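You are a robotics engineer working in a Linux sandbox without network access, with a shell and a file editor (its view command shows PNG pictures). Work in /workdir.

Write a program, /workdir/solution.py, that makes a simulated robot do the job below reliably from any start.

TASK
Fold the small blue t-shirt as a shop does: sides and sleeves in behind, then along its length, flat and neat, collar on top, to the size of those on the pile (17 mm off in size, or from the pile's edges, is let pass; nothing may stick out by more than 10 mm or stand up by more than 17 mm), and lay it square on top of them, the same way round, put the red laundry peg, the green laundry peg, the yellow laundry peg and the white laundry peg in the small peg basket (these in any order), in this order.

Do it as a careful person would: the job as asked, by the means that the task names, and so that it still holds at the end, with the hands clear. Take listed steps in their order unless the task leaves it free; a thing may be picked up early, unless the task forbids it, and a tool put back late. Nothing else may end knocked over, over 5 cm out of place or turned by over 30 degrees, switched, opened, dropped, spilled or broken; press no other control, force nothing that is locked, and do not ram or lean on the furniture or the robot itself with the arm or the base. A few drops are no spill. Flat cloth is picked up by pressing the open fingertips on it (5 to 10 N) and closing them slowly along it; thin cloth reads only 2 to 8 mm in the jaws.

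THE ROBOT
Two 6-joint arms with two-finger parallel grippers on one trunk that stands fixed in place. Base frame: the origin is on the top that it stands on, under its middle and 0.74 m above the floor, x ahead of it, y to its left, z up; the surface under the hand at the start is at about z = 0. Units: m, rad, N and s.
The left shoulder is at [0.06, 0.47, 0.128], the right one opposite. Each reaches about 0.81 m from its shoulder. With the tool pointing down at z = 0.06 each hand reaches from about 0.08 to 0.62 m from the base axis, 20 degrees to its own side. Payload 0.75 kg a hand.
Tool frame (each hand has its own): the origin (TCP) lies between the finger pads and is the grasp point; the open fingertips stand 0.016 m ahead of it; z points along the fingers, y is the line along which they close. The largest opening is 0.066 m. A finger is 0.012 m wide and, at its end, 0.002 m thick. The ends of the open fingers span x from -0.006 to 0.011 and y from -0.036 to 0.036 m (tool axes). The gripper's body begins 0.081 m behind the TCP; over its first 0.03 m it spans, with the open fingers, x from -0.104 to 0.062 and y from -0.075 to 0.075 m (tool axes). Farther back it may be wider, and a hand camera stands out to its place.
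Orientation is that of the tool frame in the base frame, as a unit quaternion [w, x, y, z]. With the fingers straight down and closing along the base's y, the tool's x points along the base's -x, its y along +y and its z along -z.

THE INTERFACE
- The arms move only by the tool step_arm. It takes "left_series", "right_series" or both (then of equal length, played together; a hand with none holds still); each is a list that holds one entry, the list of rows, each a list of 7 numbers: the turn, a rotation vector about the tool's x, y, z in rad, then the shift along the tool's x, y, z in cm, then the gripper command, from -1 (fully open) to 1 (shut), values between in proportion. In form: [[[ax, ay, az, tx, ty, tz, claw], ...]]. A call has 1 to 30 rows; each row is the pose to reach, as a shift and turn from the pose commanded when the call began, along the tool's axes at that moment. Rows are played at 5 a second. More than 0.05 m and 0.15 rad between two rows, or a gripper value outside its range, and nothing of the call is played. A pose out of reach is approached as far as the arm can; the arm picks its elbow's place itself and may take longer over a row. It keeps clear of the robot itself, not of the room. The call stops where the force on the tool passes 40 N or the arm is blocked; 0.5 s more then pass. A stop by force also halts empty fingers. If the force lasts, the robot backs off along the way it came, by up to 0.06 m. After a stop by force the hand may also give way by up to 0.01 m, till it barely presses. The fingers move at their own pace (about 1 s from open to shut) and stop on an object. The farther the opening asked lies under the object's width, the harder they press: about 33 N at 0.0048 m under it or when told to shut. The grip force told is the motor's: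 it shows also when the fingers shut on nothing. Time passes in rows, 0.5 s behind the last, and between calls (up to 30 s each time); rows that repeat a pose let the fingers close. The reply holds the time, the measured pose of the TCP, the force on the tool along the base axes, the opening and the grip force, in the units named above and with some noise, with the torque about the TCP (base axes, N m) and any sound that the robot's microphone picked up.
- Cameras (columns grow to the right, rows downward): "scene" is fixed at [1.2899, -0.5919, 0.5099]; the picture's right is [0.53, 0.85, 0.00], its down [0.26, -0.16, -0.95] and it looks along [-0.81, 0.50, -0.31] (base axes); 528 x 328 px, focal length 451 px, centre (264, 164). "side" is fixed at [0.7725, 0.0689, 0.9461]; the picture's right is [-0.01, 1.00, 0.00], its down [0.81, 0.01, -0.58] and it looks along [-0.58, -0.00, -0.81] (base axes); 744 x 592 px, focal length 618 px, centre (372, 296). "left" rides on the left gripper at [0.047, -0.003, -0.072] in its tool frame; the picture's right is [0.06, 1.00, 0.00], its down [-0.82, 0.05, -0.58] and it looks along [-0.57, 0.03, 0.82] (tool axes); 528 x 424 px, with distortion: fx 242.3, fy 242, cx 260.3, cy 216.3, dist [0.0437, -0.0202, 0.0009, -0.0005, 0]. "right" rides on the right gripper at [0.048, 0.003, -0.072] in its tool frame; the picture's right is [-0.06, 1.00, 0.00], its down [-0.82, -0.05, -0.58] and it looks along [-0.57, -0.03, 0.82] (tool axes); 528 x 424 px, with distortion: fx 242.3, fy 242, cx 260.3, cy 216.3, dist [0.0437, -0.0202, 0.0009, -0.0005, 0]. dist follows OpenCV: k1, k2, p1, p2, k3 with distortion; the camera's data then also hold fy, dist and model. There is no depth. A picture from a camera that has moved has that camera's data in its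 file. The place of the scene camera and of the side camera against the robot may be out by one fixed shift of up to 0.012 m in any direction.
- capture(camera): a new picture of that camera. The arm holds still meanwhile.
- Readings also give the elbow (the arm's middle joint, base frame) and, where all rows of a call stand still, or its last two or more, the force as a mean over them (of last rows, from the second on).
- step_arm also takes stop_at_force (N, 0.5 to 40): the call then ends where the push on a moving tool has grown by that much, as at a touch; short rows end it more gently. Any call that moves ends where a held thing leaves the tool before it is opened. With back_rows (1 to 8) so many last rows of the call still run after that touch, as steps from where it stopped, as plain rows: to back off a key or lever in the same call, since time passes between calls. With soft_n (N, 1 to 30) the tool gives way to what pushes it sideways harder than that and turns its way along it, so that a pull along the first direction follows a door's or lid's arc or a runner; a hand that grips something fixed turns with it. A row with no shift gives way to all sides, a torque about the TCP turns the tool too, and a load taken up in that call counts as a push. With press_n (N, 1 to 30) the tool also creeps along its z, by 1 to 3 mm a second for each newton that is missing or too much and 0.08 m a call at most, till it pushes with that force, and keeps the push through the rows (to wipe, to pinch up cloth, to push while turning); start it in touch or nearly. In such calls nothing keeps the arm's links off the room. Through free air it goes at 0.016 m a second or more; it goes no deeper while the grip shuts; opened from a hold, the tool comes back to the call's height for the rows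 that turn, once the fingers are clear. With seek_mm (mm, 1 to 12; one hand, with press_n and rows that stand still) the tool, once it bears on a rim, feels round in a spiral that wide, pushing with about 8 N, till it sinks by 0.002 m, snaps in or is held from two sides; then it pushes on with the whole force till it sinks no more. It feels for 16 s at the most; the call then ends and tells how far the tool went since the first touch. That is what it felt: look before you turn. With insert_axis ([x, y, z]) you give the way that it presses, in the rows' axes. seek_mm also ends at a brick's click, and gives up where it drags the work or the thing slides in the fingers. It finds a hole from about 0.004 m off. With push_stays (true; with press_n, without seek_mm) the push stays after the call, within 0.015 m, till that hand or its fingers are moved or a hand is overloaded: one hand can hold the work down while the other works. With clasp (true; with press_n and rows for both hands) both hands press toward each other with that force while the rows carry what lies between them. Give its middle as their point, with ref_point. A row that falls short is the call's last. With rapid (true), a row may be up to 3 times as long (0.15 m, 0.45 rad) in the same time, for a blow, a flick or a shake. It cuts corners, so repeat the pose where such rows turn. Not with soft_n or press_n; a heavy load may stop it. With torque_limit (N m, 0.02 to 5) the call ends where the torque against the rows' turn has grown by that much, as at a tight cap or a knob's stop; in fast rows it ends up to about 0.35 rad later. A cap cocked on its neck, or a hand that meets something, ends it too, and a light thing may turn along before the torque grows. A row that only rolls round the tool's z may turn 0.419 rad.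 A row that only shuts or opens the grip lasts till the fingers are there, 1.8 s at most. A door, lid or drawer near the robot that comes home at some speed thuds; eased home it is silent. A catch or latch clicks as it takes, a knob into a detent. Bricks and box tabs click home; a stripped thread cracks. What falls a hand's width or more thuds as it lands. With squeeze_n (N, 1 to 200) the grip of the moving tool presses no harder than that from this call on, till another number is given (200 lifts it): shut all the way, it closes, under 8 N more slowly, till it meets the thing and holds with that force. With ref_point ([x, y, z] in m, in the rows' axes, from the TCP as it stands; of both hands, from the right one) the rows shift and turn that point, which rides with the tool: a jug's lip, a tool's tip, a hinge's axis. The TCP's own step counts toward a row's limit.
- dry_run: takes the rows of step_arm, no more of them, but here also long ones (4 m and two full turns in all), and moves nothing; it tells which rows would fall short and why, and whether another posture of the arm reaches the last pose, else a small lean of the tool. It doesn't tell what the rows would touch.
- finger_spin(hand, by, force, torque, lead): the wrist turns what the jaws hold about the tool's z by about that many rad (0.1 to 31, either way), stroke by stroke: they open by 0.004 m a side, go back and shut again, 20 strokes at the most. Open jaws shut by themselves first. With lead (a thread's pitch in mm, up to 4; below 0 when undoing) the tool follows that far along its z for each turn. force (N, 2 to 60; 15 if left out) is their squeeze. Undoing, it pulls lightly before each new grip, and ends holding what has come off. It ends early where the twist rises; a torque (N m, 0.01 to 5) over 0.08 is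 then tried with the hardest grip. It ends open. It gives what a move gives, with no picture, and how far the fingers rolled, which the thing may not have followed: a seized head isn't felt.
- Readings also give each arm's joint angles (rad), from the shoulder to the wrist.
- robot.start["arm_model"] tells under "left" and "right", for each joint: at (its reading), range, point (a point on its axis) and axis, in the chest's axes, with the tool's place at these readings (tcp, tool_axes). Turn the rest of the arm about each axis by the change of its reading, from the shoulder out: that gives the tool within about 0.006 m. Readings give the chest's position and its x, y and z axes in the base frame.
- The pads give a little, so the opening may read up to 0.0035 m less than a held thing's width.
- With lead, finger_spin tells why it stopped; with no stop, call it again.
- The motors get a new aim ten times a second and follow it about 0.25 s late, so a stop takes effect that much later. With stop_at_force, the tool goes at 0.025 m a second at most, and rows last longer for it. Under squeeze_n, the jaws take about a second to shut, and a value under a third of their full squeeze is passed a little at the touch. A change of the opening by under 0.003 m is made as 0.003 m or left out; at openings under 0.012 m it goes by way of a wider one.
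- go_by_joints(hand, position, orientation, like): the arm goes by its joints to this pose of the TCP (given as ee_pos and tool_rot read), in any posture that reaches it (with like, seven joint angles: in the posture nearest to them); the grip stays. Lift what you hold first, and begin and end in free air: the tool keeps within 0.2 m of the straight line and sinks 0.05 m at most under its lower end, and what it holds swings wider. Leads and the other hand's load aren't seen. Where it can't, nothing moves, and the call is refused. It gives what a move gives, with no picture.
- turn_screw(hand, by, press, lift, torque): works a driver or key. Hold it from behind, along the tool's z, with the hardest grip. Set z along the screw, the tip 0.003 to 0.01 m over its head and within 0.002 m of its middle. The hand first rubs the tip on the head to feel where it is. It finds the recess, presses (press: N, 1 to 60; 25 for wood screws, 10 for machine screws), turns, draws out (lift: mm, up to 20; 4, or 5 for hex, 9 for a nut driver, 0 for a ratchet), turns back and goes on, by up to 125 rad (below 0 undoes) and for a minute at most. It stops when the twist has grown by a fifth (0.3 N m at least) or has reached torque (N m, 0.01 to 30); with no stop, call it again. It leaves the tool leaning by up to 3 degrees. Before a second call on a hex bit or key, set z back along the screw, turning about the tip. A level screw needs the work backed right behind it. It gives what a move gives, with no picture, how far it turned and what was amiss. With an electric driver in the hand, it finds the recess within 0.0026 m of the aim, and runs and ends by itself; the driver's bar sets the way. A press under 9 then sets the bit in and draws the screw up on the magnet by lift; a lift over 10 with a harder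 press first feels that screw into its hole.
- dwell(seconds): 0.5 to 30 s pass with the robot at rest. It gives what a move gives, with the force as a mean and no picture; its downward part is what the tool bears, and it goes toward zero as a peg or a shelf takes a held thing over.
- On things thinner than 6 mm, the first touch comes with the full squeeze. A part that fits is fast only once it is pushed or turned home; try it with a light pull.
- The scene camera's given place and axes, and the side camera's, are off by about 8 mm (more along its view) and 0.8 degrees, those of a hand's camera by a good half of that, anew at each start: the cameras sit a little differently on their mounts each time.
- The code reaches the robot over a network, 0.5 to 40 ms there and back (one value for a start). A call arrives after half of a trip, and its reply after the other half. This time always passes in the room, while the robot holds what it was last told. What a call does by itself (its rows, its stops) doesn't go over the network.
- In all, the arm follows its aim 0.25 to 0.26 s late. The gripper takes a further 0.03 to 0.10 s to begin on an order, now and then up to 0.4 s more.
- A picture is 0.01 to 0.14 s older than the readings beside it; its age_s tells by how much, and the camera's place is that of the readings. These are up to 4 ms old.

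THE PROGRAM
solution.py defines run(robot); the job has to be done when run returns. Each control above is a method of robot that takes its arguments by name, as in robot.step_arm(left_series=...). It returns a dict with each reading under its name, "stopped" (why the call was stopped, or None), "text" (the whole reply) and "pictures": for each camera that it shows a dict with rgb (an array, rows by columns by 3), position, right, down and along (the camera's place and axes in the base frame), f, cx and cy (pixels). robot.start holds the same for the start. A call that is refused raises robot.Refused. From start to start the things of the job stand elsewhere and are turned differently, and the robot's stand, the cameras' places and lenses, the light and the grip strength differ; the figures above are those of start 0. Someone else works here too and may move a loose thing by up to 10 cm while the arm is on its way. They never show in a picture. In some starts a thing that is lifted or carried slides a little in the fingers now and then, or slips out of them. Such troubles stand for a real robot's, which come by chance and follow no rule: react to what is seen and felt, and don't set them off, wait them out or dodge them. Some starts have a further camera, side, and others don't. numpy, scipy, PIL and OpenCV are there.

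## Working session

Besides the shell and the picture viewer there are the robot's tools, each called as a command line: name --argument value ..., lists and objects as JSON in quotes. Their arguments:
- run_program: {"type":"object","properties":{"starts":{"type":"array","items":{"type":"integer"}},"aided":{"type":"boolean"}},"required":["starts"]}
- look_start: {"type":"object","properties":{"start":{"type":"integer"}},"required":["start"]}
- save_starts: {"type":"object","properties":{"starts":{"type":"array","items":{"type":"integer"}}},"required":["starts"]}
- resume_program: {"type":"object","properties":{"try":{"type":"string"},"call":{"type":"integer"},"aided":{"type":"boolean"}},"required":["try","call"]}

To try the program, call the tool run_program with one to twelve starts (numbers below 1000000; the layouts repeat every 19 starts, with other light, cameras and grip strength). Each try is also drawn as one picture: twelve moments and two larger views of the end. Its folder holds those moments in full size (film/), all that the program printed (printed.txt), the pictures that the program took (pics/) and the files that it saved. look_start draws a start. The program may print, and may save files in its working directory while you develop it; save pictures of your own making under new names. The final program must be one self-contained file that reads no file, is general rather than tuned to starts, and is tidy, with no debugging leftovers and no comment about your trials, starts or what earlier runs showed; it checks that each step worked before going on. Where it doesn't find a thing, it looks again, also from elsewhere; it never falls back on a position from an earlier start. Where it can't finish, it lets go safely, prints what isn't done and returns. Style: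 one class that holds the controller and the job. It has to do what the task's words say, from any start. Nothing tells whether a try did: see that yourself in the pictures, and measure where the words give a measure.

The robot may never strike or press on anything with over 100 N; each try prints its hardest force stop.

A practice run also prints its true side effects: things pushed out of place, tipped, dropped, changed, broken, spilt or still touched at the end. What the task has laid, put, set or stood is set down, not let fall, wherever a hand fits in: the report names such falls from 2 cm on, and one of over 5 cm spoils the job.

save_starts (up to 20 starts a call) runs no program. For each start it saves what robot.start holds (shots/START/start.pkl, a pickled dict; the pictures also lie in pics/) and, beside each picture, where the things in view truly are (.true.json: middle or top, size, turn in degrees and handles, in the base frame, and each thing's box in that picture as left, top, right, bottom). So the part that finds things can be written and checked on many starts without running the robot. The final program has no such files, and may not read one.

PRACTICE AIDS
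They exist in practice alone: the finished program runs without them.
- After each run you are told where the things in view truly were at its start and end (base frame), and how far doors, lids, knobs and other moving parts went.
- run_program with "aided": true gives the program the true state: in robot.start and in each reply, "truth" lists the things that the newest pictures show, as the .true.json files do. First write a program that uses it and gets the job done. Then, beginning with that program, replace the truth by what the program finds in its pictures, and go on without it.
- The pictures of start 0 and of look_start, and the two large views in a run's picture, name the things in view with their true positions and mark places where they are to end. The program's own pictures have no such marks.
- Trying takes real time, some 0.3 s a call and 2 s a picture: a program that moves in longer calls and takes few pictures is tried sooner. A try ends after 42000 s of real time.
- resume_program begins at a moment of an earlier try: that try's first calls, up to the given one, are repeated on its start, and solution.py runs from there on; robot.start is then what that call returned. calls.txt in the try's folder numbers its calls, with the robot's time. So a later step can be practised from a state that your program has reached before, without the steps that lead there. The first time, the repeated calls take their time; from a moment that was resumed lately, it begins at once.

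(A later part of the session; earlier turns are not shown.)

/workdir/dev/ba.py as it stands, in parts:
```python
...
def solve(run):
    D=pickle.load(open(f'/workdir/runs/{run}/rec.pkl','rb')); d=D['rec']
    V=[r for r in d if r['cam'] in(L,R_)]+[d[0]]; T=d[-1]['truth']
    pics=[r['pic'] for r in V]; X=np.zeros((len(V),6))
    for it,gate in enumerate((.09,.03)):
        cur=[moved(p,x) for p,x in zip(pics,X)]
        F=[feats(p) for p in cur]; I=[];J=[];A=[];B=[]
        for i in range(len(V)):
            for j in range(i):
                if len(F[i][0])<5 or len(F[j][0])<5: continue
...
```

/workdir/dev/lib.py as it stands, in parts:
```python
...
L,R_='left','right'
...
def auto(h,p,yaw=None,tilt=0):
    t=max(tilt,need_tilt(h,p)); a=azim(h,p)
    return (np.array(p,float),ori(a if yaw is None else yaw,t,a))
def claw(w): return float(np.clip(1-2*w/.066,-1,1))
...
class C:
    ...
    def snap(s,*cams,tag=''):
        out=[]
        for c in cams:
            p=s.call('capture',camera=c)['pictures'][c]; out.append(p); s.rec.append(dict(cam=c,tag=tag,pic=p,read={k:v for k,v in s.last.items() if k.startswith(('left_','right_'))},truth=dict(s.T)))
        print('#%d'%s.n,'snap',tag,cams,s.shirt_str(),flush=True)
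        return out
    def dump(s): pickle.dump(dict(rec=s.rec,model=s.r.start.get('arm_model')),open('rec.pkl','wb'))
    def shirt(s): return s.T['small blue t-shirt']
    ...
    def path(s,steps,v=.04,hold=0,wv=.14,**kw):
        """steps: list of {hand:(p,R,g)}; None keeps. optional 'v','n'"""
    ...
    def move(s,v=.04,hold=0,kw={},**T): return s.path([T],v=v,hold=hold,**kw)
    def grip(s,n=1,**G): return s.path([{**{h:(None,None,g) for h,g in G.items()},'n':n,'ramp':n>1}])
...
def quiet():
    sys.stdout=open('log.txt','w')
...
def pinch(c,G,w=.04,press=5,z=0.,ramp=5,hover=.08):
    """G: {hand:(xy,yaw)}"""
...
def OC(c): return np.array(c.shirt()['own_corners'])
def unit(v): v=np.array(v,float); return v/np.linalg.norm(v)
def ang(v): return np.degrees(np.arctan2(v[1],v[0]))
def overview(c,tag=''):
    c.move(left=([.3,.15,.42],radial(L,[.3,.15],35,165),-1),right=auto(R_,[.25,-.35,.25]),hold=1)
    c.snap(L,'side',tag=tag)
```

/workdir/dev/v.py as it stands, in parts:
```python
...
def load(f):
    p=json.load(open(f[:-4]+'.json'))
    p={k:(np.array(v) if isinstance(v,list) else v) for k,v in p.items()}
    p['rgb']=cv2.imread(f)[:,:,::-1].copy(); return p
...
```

View /workdir/dev/a.png

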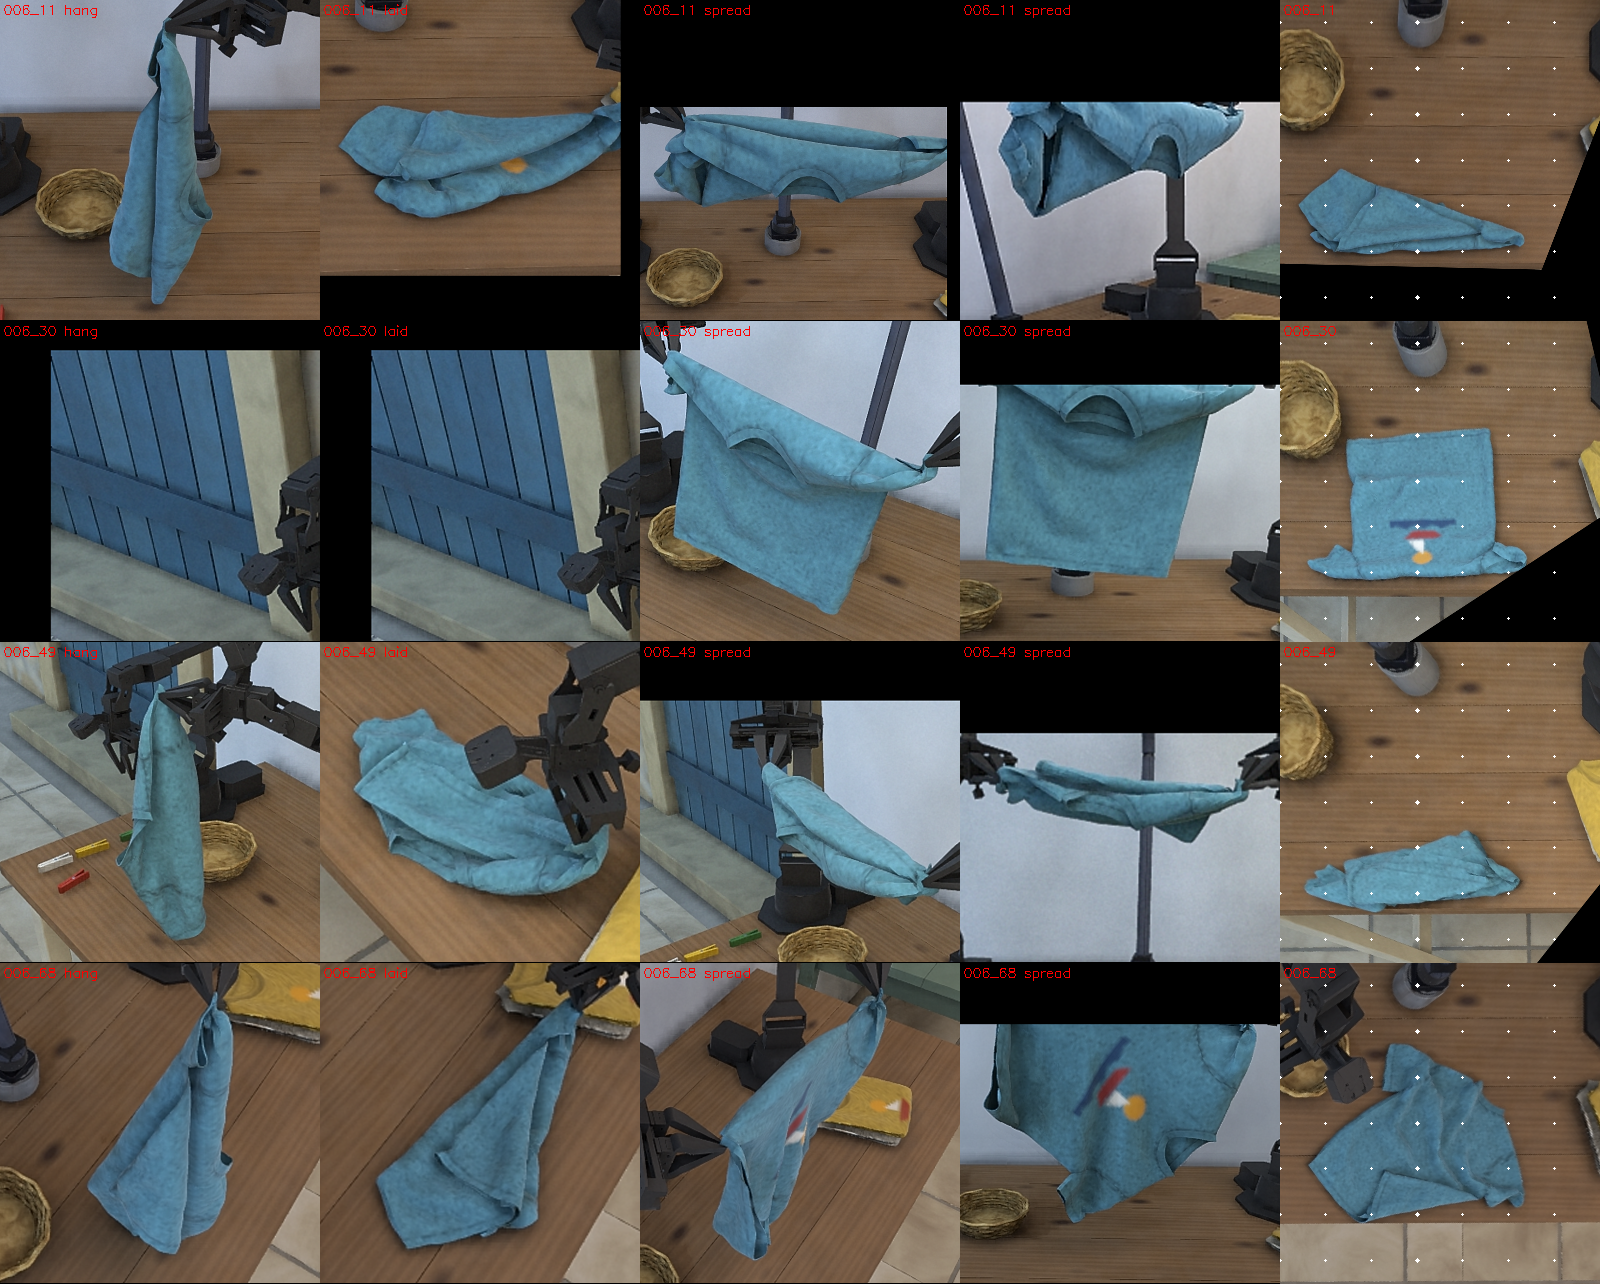

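```bash
cd /workdir; tail -n 3 runs/006_start30/calls.txt
cat > solution.py <<'E'
import sys; sys.path.insert(0,'/workdir/dev')
from lib import *
def run(robot):
    quiet()
    c=C(robot); c.snap('side'); oc=OC(c)
    u=unit(oc[0,:2]-oc[1,:2]); n=np.array([u[1],-u[0]])
    c.move(left=auto(L,[.22,.2,.25]))
    pinch(c,{L:(oc[0,:2]-u*.012+n*.008,ang(u)),R_:(oc[1,:2]+u*.012+n*.008,ang(u))},w=.036)
    c.snap('side',tag='pinch')
    sp=.147
    def both(x,z,t=0,**k): return {L:auto(L,[x,sp+.02,z],yaw=-90,tilt=t),R_:auto(R_,[x,-sp+.02,z],yaw=90,tilt=t),**k}
    c.path([both(.25,.2),both(.36,.47,60),both(.48,.47,70,v=.02)],hold=2)
    c.snap('side','scene',tag='hang')
    c.path([both(.48,.42,60,v=.02),both(.40,.28,35),both(.27,.12,0),both(.1,.03,0,v=.03)])
    c.grip(left=claw(.036),right=claw(.036))
    c.path([both(.1,.15)])
    overview(c,'end'); c.dump()
E
```

```text
34 78.2 s step_arm
35 78.3 s capture
36 78.3 s capture
```

resume_program --try "runs/006_start30" --call 36 --aided true

```text
start 30: the program ran to its end; ended at 118 s after 16 calls; force stops 0; side effects: none; picture: runs/007_start30/film.png
truly, at the start (base frame, m): small blue t-shirt middle [0.278, 0.207, 0.033], its own corners (two of the hem, then the upper outer ends) [[0.253, 0.145, 0.002], [0.279, 0.166, 0.001], [0.284, 0.281, 0.001], [0.278, 0.123, 0.001]], the middle of its top edge [0.231, 0.176, 0.03], 21% lying open; red laundry peg middle [0.431, -0.376, 0.008], turned -166.0 degrees; small peg basket top [0.16, -0.257, 0.006], turned -103.0 degrees; green laundry peg middle [0.375, -0.272, 0.008], turned -67.0 degrees; yellow laundry peg middle [0.439, -0.156, 0.008], turned -151.0 degrees; white laundry peg middle [0.319, -0.145, 0.008], turned -82.0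 degrees; small peg basket middle [0.16, -0.257, 0.027], turned 77.0 degrees
truly, at the end (base frame, m): small blue t-shirt middle [0.324, -0.113, 0.015], its own corners (two of the hem, then the upper outer ends) [[0.3, -0.183, 0.02], [0.078, -0.129, 0.009], [0.388, -0.182, 0.001], [0.297, -0.098, 0.004]], the middle of its top edge [0.488, -0.099, 0.008], 42% lying open; red laundry peg middle [0.431, -0.376, 0.008], turned -166.0 degrees; small peg basket top [0.16, -0.257, 0.006], turned -103.0 degrees; green laundry peg middle [0.239, -0.456, 0.008], turned 178.0 degrees; yellow laundry peg middle [0.341, -0.458, 0.008], turned 179.0 degrees; white laundry peg middle [0.432, -0.457, 0.008], turned 180.0 degrees; small peg basket middle [0.16, -0.257, 0.027], turned 77.0 degrees
```

```bash
cd /workdir; cut -c1-200 runs/007_start30/log.txt | grep -v '^    '; python3 dev/w.py 480 '007*' pinch:side,hang:side,end:side:t,end:left:f
```

```text
#1 snap  ('side',) centre=[0.385,0.001,0.008] top_z=0.03 own_corners=[[0.17,0.147,0.002],[0.206,-0.166,0.004],[0.477,-0.23,0.014],[0.464,0.228,0.022]] lies_open=0.73 neck=[0.416,0.003,0.002]
#2 step_arm real 3.7 clock 82.7  
#3 step_arm real 1.0 clock 83.9  
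#4 step_arm real 4.6 clock 87.2  
#5 step_arm real 92.4 clock 99.7  
#6 snap pinch ('side',) centre=[0.385,0.0,0.008] top_z=0.03 own_corners=[[0.181,0.147,0.001],[0.195,-0.164,0.01],[0.477,-0.23,0.014],[0.464,0.228,0.022]] lies_open=0.73 neck=[0.416,0.003,0.002]
#7 step_arm real 32.7 clock 104.5  
#9 snap hang ('side', 'scene') centre=[0.476,-0.113,0.176] top_z=0.474 own_corners=[[0.56,-0.138,0.205],[0.485,-0.136,0.451],[0.496,-0.177,0.116],[0.366,-0.102,0.008]] lies_open=0.16 neck=[0.494,-0.11
#10 step_arm real 35.3 clock 109.4  
#11 step_arm real 8.6 clock 110.5  
#12 step_arm real 8.0 clock 111.6  
#13 step_arm real 3.2 clock 116.0  
#14 step_arm real 1.8 clock 118.3  
#16 snap end ('left', 'side') centre=[0.324,-0.113,0.015] top_z=0.052 own_corners=[[0.3,-0.183,0.02],[0.078,-0.129,0.009],[0.388,-0.182,0.001],[0.297,-0.098,0.004]] lies_open=0.42 neck=[0.488,-0.099,0
```

View /workdir/dev/a.png

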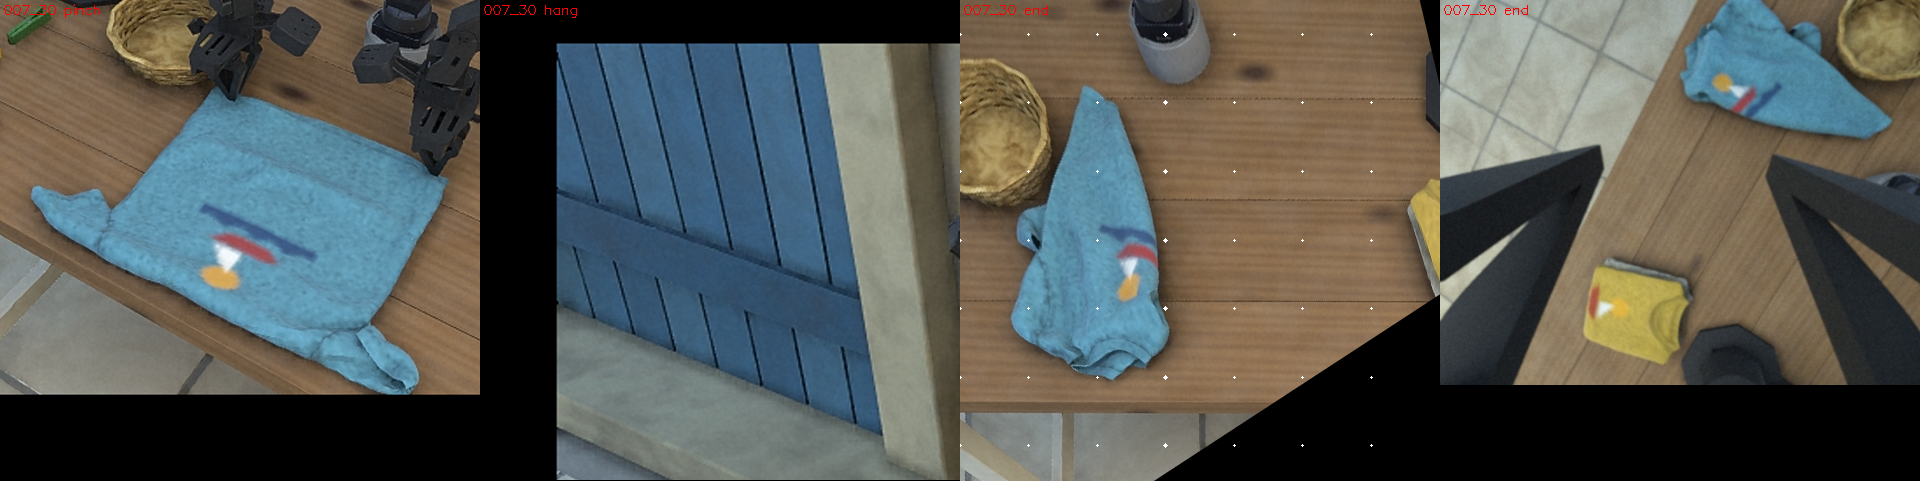

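```bash
cd /workdir; sed -n 6,17p runs/007_start30/log.txt | cut -c1-150; python3 -c "
import pickle,cv2
r=[r for r in pickle.load(open('runs/007_start30/rec.pkl','rb'))['rec'] if r['tag']=='pinch'][0]
print(r['read']); cv2.imwrite('dev/a.png',r['pic']['rgb'][:,:,::-1])"
```

```text
#4 step_arm real 4.6 clock 87.2  
     l cmd [0.179 0.136 0.018] err [ 3.3 -5.7 16.3] F [0.7, -0.5, 4.9] w 0.036 0.0 rot [-1.8 -1.2  0.1]
     r cmd [ 0.213 -0.153  0.018] err [-1.6 -0.5  5.7] F [1.7, 1.4, 4.6] w 0.036 0.1 rot [ 0.  -0.5 -0.2]
#5 step_arm real 92.4 clock 99.7  
     l cmd [0.179 0.136 0.018] err [ 2.4 -7.5  0.9] F [-2.5, 2.8, 9.1] w 0.0 15.4 rot [-2.2 -1.4  0.1]
     r cmd [ 0.213 -0.153  0.018] err [ 0.   0.8 -1.2] F [0.9, -0.4, 8.8] w 0.0076 4.4 rot [ 0.6 -0.9  0.1]
#6 snap pinch ('side',) centre=[0.385,0.0,0.008] top_z=0.03 own_corners=[[0.181,0.147,0.001],[0.195,-0.164,0.01],[0.477,-0.23,0.014],[0.464,0.228,0.02
#7 step_arm real 32.7 clock 104.5  
     l cmd [0.48  0.167 0.47 ] err [ 0.8 -3.4 -8.8] F [-9.4, 5.4, -7.3] w 0.0 16.2 rot [ 0.8  1.2 -0.1]
     r cmd [ 0.48  -0.127  0.47 ] err [  0.6   2.7 -13.7] F [-10.4, -7.2, -9.2] w 0.0016 27.6 rot [-0.9  1.8 -0.1]
#9 snap hang ('side', 'scene') centre=[0.476,-0.113,0.176] top_z=0.474 own_corners=[[0.56,-0.138,0.205],[0.485,-0.136,0.451],[0.496,-0.177,0.116],[0.3
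#10 step_arm real 35.3 clock 109.4  
{'left_ee_pos': [0.1817, 0.1285, 0.0189], 'left_tool_rot': [0.022, 0.665, 0.747, -0.006], 'left_ft_force': [-2.5, 2.8, 9.1], 'left_wrist_torque': [-0.01, -0.08, -0.07], 'left_gripper_width': 0.0, 'left_gripper_force': 15.4, 'left_joint angles': [1.234, 0.213, 0.0, 2.044, -0.016, 0.841, -0.211], 'left_elbow': [0.1001, 0.3548, 0.409], 'right_ee_pos': [0.2126, -0.1524, 0.0168], 'right_tool_rot': [-0.009, 0.747, -0.665, 0.002], 'right_ft_force': [0.9, -0.4, 8.8], 'right_wrist_torque': [0.01, -0.14, 0.02], 'right_gripper_width': 0.0076, 'right_gripper_force': 4.4, 'right_joint angles': [1.127, 0.206, 0.0, 2.065, -0.012, 0.857, -0.552], 'right_elbow': [0.111, -0.362, 0.4101], 'left_mean force': [-1.38, 2.09, 9.16], 'right_mean force': [0.86, -0.25, 8.88]}
```

```bash
cd /workdir; cat > dev/core.py <<'E'
import cv2
import numpy as np
from scipy import ndimage
from scipy.spatial.transform import Rotation as Rot

LEFT, RIGHT = "left", "right"
HANDS = (LEFT, RIGHT)
SIDE = {LEFT: 1, RIGHT: -1}
OTHER = {LEFT: RIGHT, RIGHT: LEFT}
SHOULDER = {h: np.array([0.06, 0.47 * SIDE[h], 0.128]) for h in HANDS}
UPPER_ARM, FOREARM, HAND_LENGTH = 0.306, 0.300, 0.1997
FINGERTIP = 0.016
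FULL_OPENING = 0.066
UP = np.array([0.0, 0.0, 1.0])
DOWN = Rot.from_matrix(np.diag([-1.0, 1.0, -1.0]))

# The top view of the table: rows run along x, columns along y.
CELL = 0.0015
MAP_X = np.arange(-0.20, 0.68, CELL)
MAP_Y = np.arange(-0.66, 0.78, CELL)


class GiveUp(Exception):
    """The job cannot be carried on."""


# ---------------------------------------------------------------- geometry

def unit(v):
    return np.asarray(v, float) / max(np.linalg.norm(v), 1e-9)


def heading(v):
    return np.degrees(np.arctan2(v[1], v[0]))


def direction(degrees):
    return np.array([np.cos(np.radians(degrees)), np.sin(np.radians(degrees))])


def wrap(degrees, period=360):
    return (degrees + period / 2) % period - period / 2


def at(xy, z):
    return np.array([xy[0], xy[1], z], float)


def bearing(hand, p):
    """Heading of a point as seen from the hand's shoulder."""
    return heading(np.asarray(p[:2]) - SHOULDER[hand][:2])


def tool(yaw, lean=0.0, toward=0.0):
    """Fingers down and closing across `yaw`, then leaned to point toward a heading."""
    dx, dy = direction(toward)
    return (Rot.from_rotvec(lean * np.array([dy, -dx, 0]), degrees=True)
            * Rot.from_euler("z", yaw, degrees=True) * DOWN)


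def stance_of(hand, p, rot):
    """Roll, outward lean and sideways lean (degrees) against the arm's own plane."""
    z = rot.apply(UP)
    lean, toward, own = np.degrees(np.arccos(np.clip(-z[2], -1, 1))), heading(z), bearing(hand, p)
    yaw = (DOWN * tool(0, lean, toward).inv() * rot * DOWN.inv()).as_rotvec(degrees=True)[2]
    return np.array([wrap(yaw - own), *(lean * direction(toward - own))])


def from_stance(hand, p, stance):
    own = bearing(hand, p)
    return tool(own + stance[0], np.hypot(stance[1], stance[2]), own + heading(stance[1:]))


def joints_of(hand, p, rot):
    """The six joint angles of a pose, and the wrist's distance from the shoulder."""
    axes = rot.as_matrix()
    w = p - HAND_LENGTH * axes[:, 2] - SHOULDER[hand]
    span = np.linalg.norm(w)
    d = np.clip(span, 0.05, UPPER_ARM + FOREARM - 1e-4)
    waist, rise = np.arctan2(w[1], w[0]), np.arctan2(w[2], np.hypot(w[0], w[1]))
    upper = rise + np.arccos((d * d + UPPER_ARM ** 2 - FOREARM ** 2) / (2 * d * UPPER_ARM))
    fore = rise - np.arccos((d * d + FOREARM ** 2 - UPPER_ARM ** 2) / (2 * d * FOREARM))
    local = Rot.from_euler("ZY", [waist, -fore]).inv() * rot * Rot.from_euler("y", -np.pi / 2)
    m = local.as_matrix()
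    sign = 1 if m[2, 0] < 0 else -1
    twist = np.arctan2(sign * m[1, 0], -sign * m[2, 0])
    pitch = sign * np.arccos(np.clip(m[0, 0], -1, 1))
    roll = (Rot.from_euler("XY", [twist, pitch]).inv() * local).as_rotvec()[0]
    return np.array([waist, upper, fore - upper, twist, pitch, roll]), span


def pose_of(hand, q):
    """Pose of the TCP for one or many sets of joint angles."""
    waist, upper, elbow, twist, pitch, roll = np.asarray(q).T
    fore = upper + elbow
    r = UPPER_ARM * np.cos(upper) + FOREARM * np.cos(fore)
    z = UPPER_ARM * np.sin(upper) + FOREARM * np.sin(fore)
    rot = (Rot.from_euler("ZY", np.stack([waist, -fore], -1))
           * Rot.from_euler("XYX", np.stack([twist, pitch, roll], -1)) * Rot.from_euler("y", np.pi / 2))
    wrist = SHOULDER[hand] + np.stack([r * np.cos(waist), r * np.sin(waist), z], -1)
    return wrist + HAND_LENGTH * rot.apply(UP), rot


def offset_pose(hand, p, rot, offsets):
    """The pose that results when the joints are turned on by small offsets."""
    q = joints_of(hand, p, rot)[0]
    moved, turned = pose_of(hand, q + offsets)
    return p + moved - pose_of(hand, q)[0], turned


def within_reach(hand, p, rot, span=0.57):
    q, d = joints_of(hand, p, rot)
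    return d < span and 0.2 < q[4] < 2.08 and abs(q[3]) < 1.3 and abs(q[5]) < 2.95


def easy_pose(hand, p, yaw=None, lean=0, span=0.56):
    """A pose at p, leaned outward by at least `lean` and as far as the arm needs."""
    p = np.asarray(p, float)
    own = bearing(hand, p)
    options = [tool(own if yaw is None else yaw, t, own) for t in range(int(lean), 100, 3)]
    for rot in options:
        if within_reach(hand, p, rot, span):
            return p, rot
    return p, min(options, key=lambda rot: joints_of(hand, p, rot)[1])


def claw(opening):
    return float(np.clip(1 - 2 * opening / FULL_OPENING, -1, 1))


# ------------------------------------------------------------------ cameras

def project(view, points):
    """Pixel coordinates of points; those behind or far beside the camera land outside."""
    c = (points - view["position"]) @ view["axes"]
    x, y = (c[..., i] / np.maximum(c[..., 2], 1e-3) for i in (0, 1))
    k1, k2, p1, p2, k3 = view["dist"]
    r2 = np.minimum(x * x + y * y, 2.5)
    gain = 1 + r2 * (k1 + r2 * (k2 + r2 * k3))
    u = x * gain + 2 * p1 * x * y + p2 * (r2 + 2 * x * x)
    v = y * gain + p1 * (r2 + 2 * y * y) + 2 * p2 * x * y
    return np.stack([view["cx"] - 0.5 + view["f"] * u, view["cy"] - 0.5 + view["fy"] * v], -1)


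def grid(xs, ys, z):
    x, y = np.meshgrid(xs.astype(np.float32), ys.astype(np.float32), indexing="ij")
    return np.stack([x, y, np.full_like(x, z)], -1)


def sample(view, points, image=None):
    uv = project(view, points).astype(np.float32)
    return cv2.remap(view["rgb"] if image is None else image, uv[..., 0], uv[..., 1], cv2.INTER_LINEAR)


def place_of(rows, cols):
    """Table coordinates of cells of the top view."""
    return np.stack([MAP_X[0] + CELL * np.asarray(rows), MAP_Y[0] + CELL * np.asarray(cols)], -1)


def cell_of(xy):
    xy = np.asarray(xy)
    return (xy[..., 0] - MAP_X[0]) / CELL, (xy[..., 1] - MAP_Y[0]) / CELL


def disc(radius):
    n = 2 * max(int(round(radius / CELL)), 1) + 1
    return cv2.getStructuringElement(cv2.MORPH_ELLIPSE, (n, n))


def table_features(view, clear):
    """Keypoints of a view's top-down picture: where they seem to lie, and their descriptors."""
    points = grid(MAP_X, MAP_Y, 0)
    usable = cv2.erode((sample(view, points, clear) > 200).astype(np.uint8), disc(0.009))
    grey = cv2.cvtColor(sample(view, points), cv2.COLOR_RGB2GRAY)
    sift = cv2.SIFT_create(contrastThreshold=0.008, edgeThreshold=12)
    found = {(round(k.pt[0]), round(k.pt[1])): k for k in sift.detect(grey, usable) if k.size > 2.5}
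    best = sorted(found.values(), key=lambda k: -k.response)[:900]
    keys, marks = sift.compute(grey, [cv2.KeyPoint(*k.pt, k.size, 0, k.response, k.octave) for k in best])
    if marks is None:
        return np.zeros((0, 2)), np.zeros((0, 128))
    cols, rows = np.array([k.pt for k in keys]).T - 0.25
    return place_of(rows, cols), np.sqrt(marks / np.maximum(marks.sum(1, keepdims=True), 1))


def match_views(views, clear, gate):
    """Pairs of view numbers and of camera-frame rays that show the same spot."""
    features = [table_features(v, clear[v["hand"]]) for v in views]
    rays = [(np.c_[xy, np.zeros(len(xy))] - v["position"]) @ v["axes"] for v, (xy, _) in zip(views, features)]
    pairs, seen = [], []
    for i, (xy_i, marks_i) in enumerate(features):
        for j, (xy_j, marks_j) in enumerate(features[:i]):
            if min(len(xy_i), len(xy_j)) < 5:
                continue
            alike = marks_i @ marks_j.T * (np.linalg.norm(xy_i[:, None] - xy_j, axis=2) < gate)
            a, b = np.arange(len(xy_i)), alike.argmax(1)
            second, first = np.sort(alike, 1)[:, -2:].T
            good = (alike.argmax(0)[b] == a) & (first > 0.88) & (1 - first < 0.6 * (1 - second))
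            spread = {tuple(np.floor(xy_i[k] / 0.025)): k for k in a[good][np.argsort(first[good])]}
            if len(spread) >= 4:
                pairs += [(i, j)] * len(spread)
                seen += [(unit(rays[i][k]), unit(rays[j][b[k]])) for k in spread.values()]
    return np.array(pairs), np.array(seen)


def fit_arms(views, pairs, rays, start, scales):
    """Joint offsets and camera mount errors (12 numbers an arm) that make the views agree."""
    prior = np.tile([0.025, 0.025, 0.025, 0.07, 0.04, 0.05] + [0.004] * 3 + [0.007] * 3, 2)
    own = {h: [i for i, v in enumerate(views) if v["hand"] == h] for h in HANDS}
    q = np.array([v["joints"] for v in views])
    lens = np.array([v["lens"] for v in views])
    mount = np.array([v["mount"] for v in views])
    i, j = pairs.T

    def sight_lines(x):
        centre, axes = np.zeros((len(views), 3)), np.zeros((len(views), 3, 3))
        for h, e in zip(HANDS, x.reshape(2, 12)):
            p, rot = pose_of(h, q[own[h]] + e[:6])
            centre[own[h]] = p + rot.apply(lens[own[h]] + e[6:9])
            axes[own[h]] = (rot * Rot.from_rotvec(e[9:])).as_matrix() @ mount[own[h]]
        a, b = np.einsum("nij,nj->ni", axes[i], rays[:, 0]), np.einsum("nij,nj->ni", axes[j], rays[:, 1])
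        return centre[i], a, centre[j], b

    def misfit(x, flat):
        ca, a, cb, b = sight_lines(x)
        base = ca - cb
        lever = np.sqrt((np.cross(a, base) ** 2 + np.cross(b, base) ** 2).sum(1) + 1e-12)
        skew = (np.cross(a, b) * base).sum(1) / lever
        on_table = ca - a * ca[:, 2:] / a[:, 2:] - cb
        slip = on_table / np.linalg.norm(on_table, axis=1, keepdims=True) - b
        return np.r_[skew / 0.003, slip[flat, :2].ravel() / 0.005]

    x = start.copy()
    for scale in scales:
        ca, a, cb, b = sight_lines(x)
        gap = np.linalg.norm(ca - a * ca[:, 2:] / a[:, 2:] - cb + b * cb[:, 2:] / b[:, 2:], axis=1)
        flat = np.flatnonzero((gap < 0.002 * scale) & np.array([views[m]["wood"](r) for m, r in zip(i, rays[:, 0])]))
        r = misfit(x, flat)
        jac = np.stack([(misfit(x + 1e-6 * e, flat) - r) / 1e-6 for e in np.eye(24)], 1)
        w = 0.1 / (1 + (r / scale) ** 2)
        x -= np.linalg.solve(jac.T @ (jac * w[:, None]) + np.diag(prior ** -2), jac.T @ (w * r) + x / prior ** 2)
    return x, float(np.median(np.abs(misfit(x, flat)[:len(pairs)])))
E
python3 - <<'E'
import re
s=open('/workdir/dev/core.py').read()
# wood flag is worked out at matching time
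s=s.replace('''def table_features(view, clear):
    """Keypoints of a view's top-down picture: where they seem to lie, and their descriptors."""
    points = grid(MAP_X, MAP_Y, 0)
    usable = cv2.erode((sample(view, points, clear) > 200).astype(np.uint8), disc(0.009))
    grey = cv2.cvtColor(sample(view, points), cv2.COLOR_RGB2GRAY)
''','''def table_features(view, clear):
    """Keypoints of a view's top-down picture: where they seem to lie, their descriptors,
    and whether they are on bare table."""
    points = grid(MAP_X, MAP_Y, 0)
    usable = cv2.erode((sample(view, points, clear) > 200).astype(np.uint8), disc(0.009))
    top = sample(view, points)
    bare = cv2.erode(is_wood(top).astype(np.uint8), disc(0.012))
    grey = cv2.cvtColor(top, cv2.COLOR_RGB2GRAY)
''')
s=s.replace('''        return np.zeros((0, 2)), np.zeros((0, 128))
''','''        return np.zeros((0, 2)), np.zeros((0, 128)), np.zeros(0, bool)
''')
s=s.replace('''    return place_of(rows, cols), np.sqrt(marks / np.maximum(marks.sum(1, keepdims=True), 1))
''','''    marks = np.sqrt(marks / np.maximum(marks.sum(1, keepdims=True), 1))
    return place_of(rows, cols), marks, bare[rows.astype(int), cols.astype(int)] > 0
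''')
s=s.replace("(xy, _) in zip(views, features)","(xy, *_) in zip(views, features)").replace("(xy_i, marks_i)","(xy_i, marks_i, bare)").replace("(xy_j, marks_j)","(xy_j, marks_j, _)")
s=s.replace("pairs += [(i, j)] * len(spread)","pairs += [(i, j, bare[k]) for k in spread.values()]").replace("    i, j = pairs.T","    i, j, bare = pairs.T")
s=s.replace('''& np.array([views[m]["wood"](r) for m, r in zip(i, rays[:, 0])]))''','''& (bare > 0))''')
s=s.replace('"""Pairs of view numbers and of camera-frame rays that show the same spot."""','"""Spots seen in two views: (view, view, on bare table) and the two camera-frame rays."""')
s=s.replace('''def table_features(''','''def hsv_of(rgb, blur=0.0):
    smooth = cv2.GaussianBlur(rgb, (0, 0), blur) if blur else rgb
    return np.moveaxis(cv2.cvtColor(smooth, cv2.COLOR_RGB2HSV).astype(np.int16), -1, 0)


def is_wood(rgb):
    h, s, v = hsv_of(rgb, 1.5)
    brown = (h >= 5) & (h <= 22) & (s > 65) & (v > 35)
    return brown & (h <= np.median(h[brown]) + 2) if brown.any() else brown


def table_features(''')
s+='''

class Controller:
    def __init__(self, robot):
        self.robot = robot
        self.reading = dict(robot.start)
        self.errors = {h: np.zeros(12) for h in HANDS}
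        self.clear = {}
        self.sent, self.aim, self.trim = {}, {}, {}
        self.opening = {h: self.width(h) for h in HANDS}
        for hand in HANDS:
            self.resync(hand)

    # ------------------------------------------------------------- readings

    def call(self, name, **arguments):
        reply = getattr(self.robot, name)(**arguments)
        self.reading.update(reply)
        return reply

    def read_pose(self, hand):
        w, x, y, z = self.reading[hand + "_tool_rot"]
        return np.array(self.reading[hand + "_ee_pos"], float), Rot.from_quat([x, y, z, w])

    def pose(self, hand):
        """Where the TCP truly is, as far as the calibration tells."""
        return offset_pose(hand, *self.read_pose(hand), self.errors[hand][:6])

    def width(self, hand):
        return self.reading[hand + "_gripper_width"]

    def resync(self, hand):
        self.sent[hand], self.aim[hand] = self.read_pose(hand), self.pose(hand)
        self.trim[hand] = np.zeros(6)

    # --------------------------------------------------------------- motion

    def rows_to(self, begin, step, speed, turn):
        """Rows from `begin` to the goals of one step, all hands arriving together."""
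        end = {h: tuple(old if new is None else new for old, new in zip(begin[h], (*step.get(h, ()), None, None, None)))
               for h in begin}
        stances = {h: (stance_of(h, *begin[h][:2]), stance_of(h, *end[h][:2])) for h in begin}

        def between(h, f):
            p = begin[h][0] + f * (end[h][0] - begin[h][0])
            rot = from_stance(h, p, stances[h][0] + f * (stances[h][1] - stances[h][0]))
            return p, rot, begin[h][2] + f * (end[h][2] - begin[h][2]) if step.get("ramp") else end[h][2]

        count = max(step.get("rows", 1), *(int(np.ceil(np.linalg.norm(end[h][0] - begin[h][0]) / speed)) for h in begin))
        while True:
            rows = [{h: between(h, k / count) for h in begin} for k in range(count + 1)]
            widest = max((a[h][1].inv() * b[h][1]).magnitude() for h in begin for a, b in zip(rows, rows[1:]))
            if widest <= turn:
                return rows[1:]
            count = max(count + 1, int(count * widest / turn))

    def follow(self, *steps, speed=0.04, hold=0, trimmed=False, **options):
        """Play steps, each {hand: (position, rotation, opening)}; None or left out stays.
        With `trimmed`, the lag last measured by `measure_lag` is made up for."""
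        hands = [h for h in HANDS if any(h in step for step in steps)]
        rows = [{h: (*self.aim[h], self.opening[h]) for h in hands}]
        turn = 0.3 if options.get("rapid") else 0.125
        for step in steps:
            rows += self.rows_to(rows[-1], step, step.get("speed", speed), turn)
        rows = rows[1:] + rows[-1:] * hold
        while rows:
            series, count = {h: [] for h in hands}, 0
            for row in rows[:30]:
                sent = {h: self.command_for(h, *row[h][:2], trimmed) for h in hands}
                if count and any((self.sent[h][1].inv() * sent[h][1]).magnitude() > 2.6 for h in hands):
                    break
                for h in hands:
                    p, rot = self.sent[h]
                    series[h].append([*(rot.inv() * sent[h][1]).as_rotvec().tolist(),
                                      *(100 * rot.inv().apply(sent[h][0] - p)).tolist(), claw(row[h][2])])
                last, count = sent, count + 1
            reply = self.call("step_arm", **{h + "_series": [series[h]] for h in hands}, **options)
            arrived = not reply["stopped"] and "out of reach" not in reply["text"]
            for h in hands:
                self.sent[h], self.aim[h], self.opening[h] = last[h], rows[count - 1][h][:2], rows[count - 1][h][2]
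                if not arrived or "press_n" in options:
                    self.resync(h)
            if not arrived:
                return False
            rows = rows[count:]
        return True

    def command_for(self, hand, p, rot, trimmed):
        p, rot = offset_pose(hand, np.asarray(p, float), rot, -self.errors[hand][:6])
        trim = self.trim[hand] * trimmed
        return p + trim[:3], Rot.from_rotvec(trim[3:]) * rot

    def measure_lag(self, hands):
        """Note how far friction holds each hand short of its command."""
        for h in hands:
            (p, rot), (now, turned) = self.sent[h], self.read_pose(h)
            lag = np.r_[p - now, (rot * turned.inv()).as_rotvec()]
            self.trim[h] = np.clip(lag, *np.outer([-1, 1], [0.02] * 3 + [0.05] * 3))

    def travel(self, goals):
        """A quick move of empty hands through free air."""
        return self.follow(goals, speed=0.07, hold=1, rapid=True)

    # -------------------------------------------------------------- looking

    def look(self, hand):
        picture = self.call("capture", camera=hand)["pictures"][hand]
        p, rot = self.read_pose(hand)
        axes = np.stack([picture[k] for k in ("right", "down", "along")], 1)
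        view = {k: picture[k] for k in ("rgb", "f", "cx", "cy")}
        view.update(hand=hand, fy=picture.get("fy", picture["f"]), dist=picture.get("dist", np.zeros(5)),
                    joints=joints_of(hand, p, rot)[0], lens=rot.inv().apply(picture["position"] - p),
                    mount=rot.inv().as_matrix() @ axes)
        return self.placed(view)

    def placed(self, view):
        """The view with its camera put where the calibration has it."""
        e = self.errors[view["hand"]]
        p, rot = pose_of(view["hand"], view["joints"] + e[:6])
        return dict(view, position=p + rot.apply(view["lens"] + e[6:9]),
                    axes=(rot * Rot.from_rotvec(e[9:])).as_matrix() @ view["mount"])

    def viewpoint(self, hand, x, y, z, roll, lean):
        """A pose for looking, given for the left hand and mirrored for the right."""
        p = np.array([x, y * SIDE[hand], z])
        return p, from_stance(hand, p, (roll * SIDE[hand], lean, 0)), FULL_OPENING

    def calibrate(self):
        """Find each arm's joint offsets and camera mount from overlapping views of the table."""
        tour = [(0.30, 0.22, 0.28, 0, 0), (0.25, 0.25, 0.19, -20, -12), (0.28, 0.18, 0.20, -80, 10),
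                (0.33, 0.35, 0.30, -150, 20), (0.24, 0.18, 0.40, -160, 32), (0.36, 0.20, 0.20, -160, 10),
                (0.38, 0.42, 0.26, -60, 0), (0.30, 0.18, 0.30, 70, 10), (0.34, 0.15, 0.19, 100, 15),
                (0.25, 0.17, 0.24, 160, 35), (0.30, 0.34, 0.36, 160, 25), (0.24, 0.20, 0.42, 160, 32)]
        views = []
        self.travel({h: self.viewpoint(h, 0.32, 0.33, 0.28, 0, 0) for h in HANDS})
        for stop in tour:
            self.follow({h: self.viewpoint(h, *stop) for h in HANDS}, hold=2)
            views += [self.look(h) for h in HANDS]
        self.solve_calibration(views)
        return [self.placed(v) for v in views]

    def solve_calibration(self, views):
        for hand in HANDS:
            light = np.percentile([v["rgb"].max(2) for v in views if v["hand"] == hand], 70, axis=0)
            fingers = cv2.morphologyEx((light < 0.62 * np.percentile(light, 75)).astype(np.uint8),
                                       cv2.MORPH_OPEN, np.ones((3, 3)))
            self.clear[hand] = 255 * (cv2.dilate(fingers, np.ones((9, 9))) == 0).astype(np.uint8)
        x = np.zeros(24)
        for gate, scales in ((0.11, (40, 20, 10, 5, 3, 2, 2)), (0.04, (3, 2, 1.5, 1, 1, 1))):
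            pairs, rays = match_views([self.placed(v) for v in views], self.clear, gate)
            if len(pairs) < 200:
                raise GiveUp("the hand cameras show too little to calibrate the arms")
            x, misfit = fit_arms(views, pairs, rays, x, scales)
            self.errors = dict(zip(HANDS, x.reshape(2, 12)))
        for hand in HANDS:
            self.aim[hand] = offset_pose(hand, *self.sent[hand], self.errors[hand][:6])
        return misfit, len(pairs), int(pairs[:, 2].sum())

    def top_view(self, views, z=0.0):
        """One picture of the plane at height z, each cell from the views that see it best."""
        points = grid(MAP_X, MAP_Y, z)
        total, weight = 0.0, 1e-12
        for view in views:
            w = self.sight(view, points) * self.sharpness(view, points) ** 6
            total, weight = total + w[..., None] * sample(view, points), weight + w
        return (total / weight[..., None]).astype(np.uint8), weight > 1e-9

    def sight(self, view, points):
        return sample(view, points, self.clear[view["hand"]]) > 250

    def sharpness(self, view, points):
        ray = view["position"] - points
        return ray[..., 2] / (ray ** 2).sum(-1) * 0.4
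'''
open('/workdir/dev/core.py','w').write(s)
E
cat > dev/devx.py <<'E'
"""development wrapper: logging, recording, truth"""
import sys,os,re,time,pickle
sys.path.insert(0,'/workdir/dev')
from core import *
np.set_printoptions(precision=3,suppress=True,linewidth=200)
L,R_=LEFT,RIGHT
def make(Base):
  class Dev(Base):
    def __init__(s,robot,cal=None):
        sys.stdout=open('log.txt','w',buffering=1)
        s.T={}; s.n=0; s.rec=[]; s.views=[]
        m=re.search(r'(\d+)_start(\d+)',os.getcwd()); s.runno,s.start=int(m.group(1)),int(m.group(2))
        if 'left_ee_pos' not in robot.start: robot.start.update(robot.dwell(seconds=.5)); s.n+=1
        s.note(robot.start); super().__init__(robot)
        for h in HANDS:
            if s.width(h)<.012: s.opening[h]=0.
    def note(s,r):
        for t in r.get('truth',[]) or []:
            if 'centre' in t: s.T[t['name']]=t
    def call(s,name,**k):
        t=time.time(); r=super().call(name,**k); s.note(r); s.n+=1
        if name!='capture':
            print('#%d'%s.n,name,'real %.0f'%(time.time()-t),'t',r.get('clock'),r['stopped'] or '',[k_+' '+str(v) for k_,v in r.items() if 'reach' in k_] or '',{a:b for a,b in k.items() if 'series' not in a} or '',
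              *[f"| {h[0]} {np.round(s.pose(h)[0]*1000).astype(int).tolist()} F{r[h+'_ft_force']} w{r[h+'_gripper_width']*1000:.1f} g{r[h+'_gripper_force']}".replace(', ',',') for h in HANDS if h+'_series' in k])
        return r
    def look(s,h):
        v=super().look(h); s.views.append(dict(v,n=s.n,truth=dict(s.T))); return v
    def snap(s,*cams,tag=''):
        for c in cams:
            if c not in s.robot.start.get('pictures',{}) and c=='side' and 'arm_model' in s.robot.start: continue
            p=s.call('capture',camera=c)['pictures'][c]; s.rec.append(dict(cam=c,tag=tag,pic=p,truth=dict(s.T),n=s.n))
        t=s.T.get('small blue t-shirt')
        print('#%d'%s.n,'SNAP',tag,'' if not t else ' '.join(f'{k}={v}' for k,v in t.items() if k not in('name','box','corners')).replace(', ',','))
    def keep(s,img,tag): s.rec.append(dict(cam='img',tag=tag,pic=dict(rgb=img),truth=dict(s.T),n=s.n))
    def dump(s): pickle.dump(dict(rec=s.rec,views=s.views,errors=s.errors,clear=s.clear),open('rec.pkl','wb'))
    def load_cal(s,run):
        d=pickle.load(open(f'/workdir/runs/{run}/rec.pkl','rb')); s.errors=d['errors']; s.clear=d['clear']
        for h in HANDS: s.resync(h)
    def shirt(s): return s.T['small blue t-shirt']
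    def oc(s): return np.array(s.shirt()['own_corners'])
  return Dev
E
cat > solution.py <<'E'
import sys; sys.path.insert(0,'/workdir/dev')
from devx import *
def run(robot):
    c=make(Controller)(robot)
    t=time.process_time(); V=c.calibrate(); print(time.process_time()-t,c.errors)
    c.snap('side','scene'); c.keep(c.top_view(V)[0],'cal'); c.dump()
E
cd dev; python3 -c "
from core import *
for i in range(5):
    q=np.array([-.5,1.,-1.2,.4,1.2,2.5])+np.random.randn(6)*.1; p,r=pose_of(LEFT,q); print(np.abs(joints_of(LEFT,p,r)[0]-q).max())
print(joints_of(LEFT,np.array([0.3959, 0.4693, 0.2045]),tool(0)), stance_of(LEFT,[.3,.2,.3],from_stance(LEFT,[.3,.2,.3],(160,30,10))))
"
```

```text
4.440892098500626e-16
2.220446049250313e-16
2.220446049250313e-16
4.440892098500626e-16
4.440892098500626e-16
(array([-2.08395054e-03,  1.44903497e+00, -1.54094582e+00, -4.35519121e-19,
        1.47888548e+00, -2.08395054e-03]), np.float64(0.4348743956592524)) [160.  30.  10.]
```

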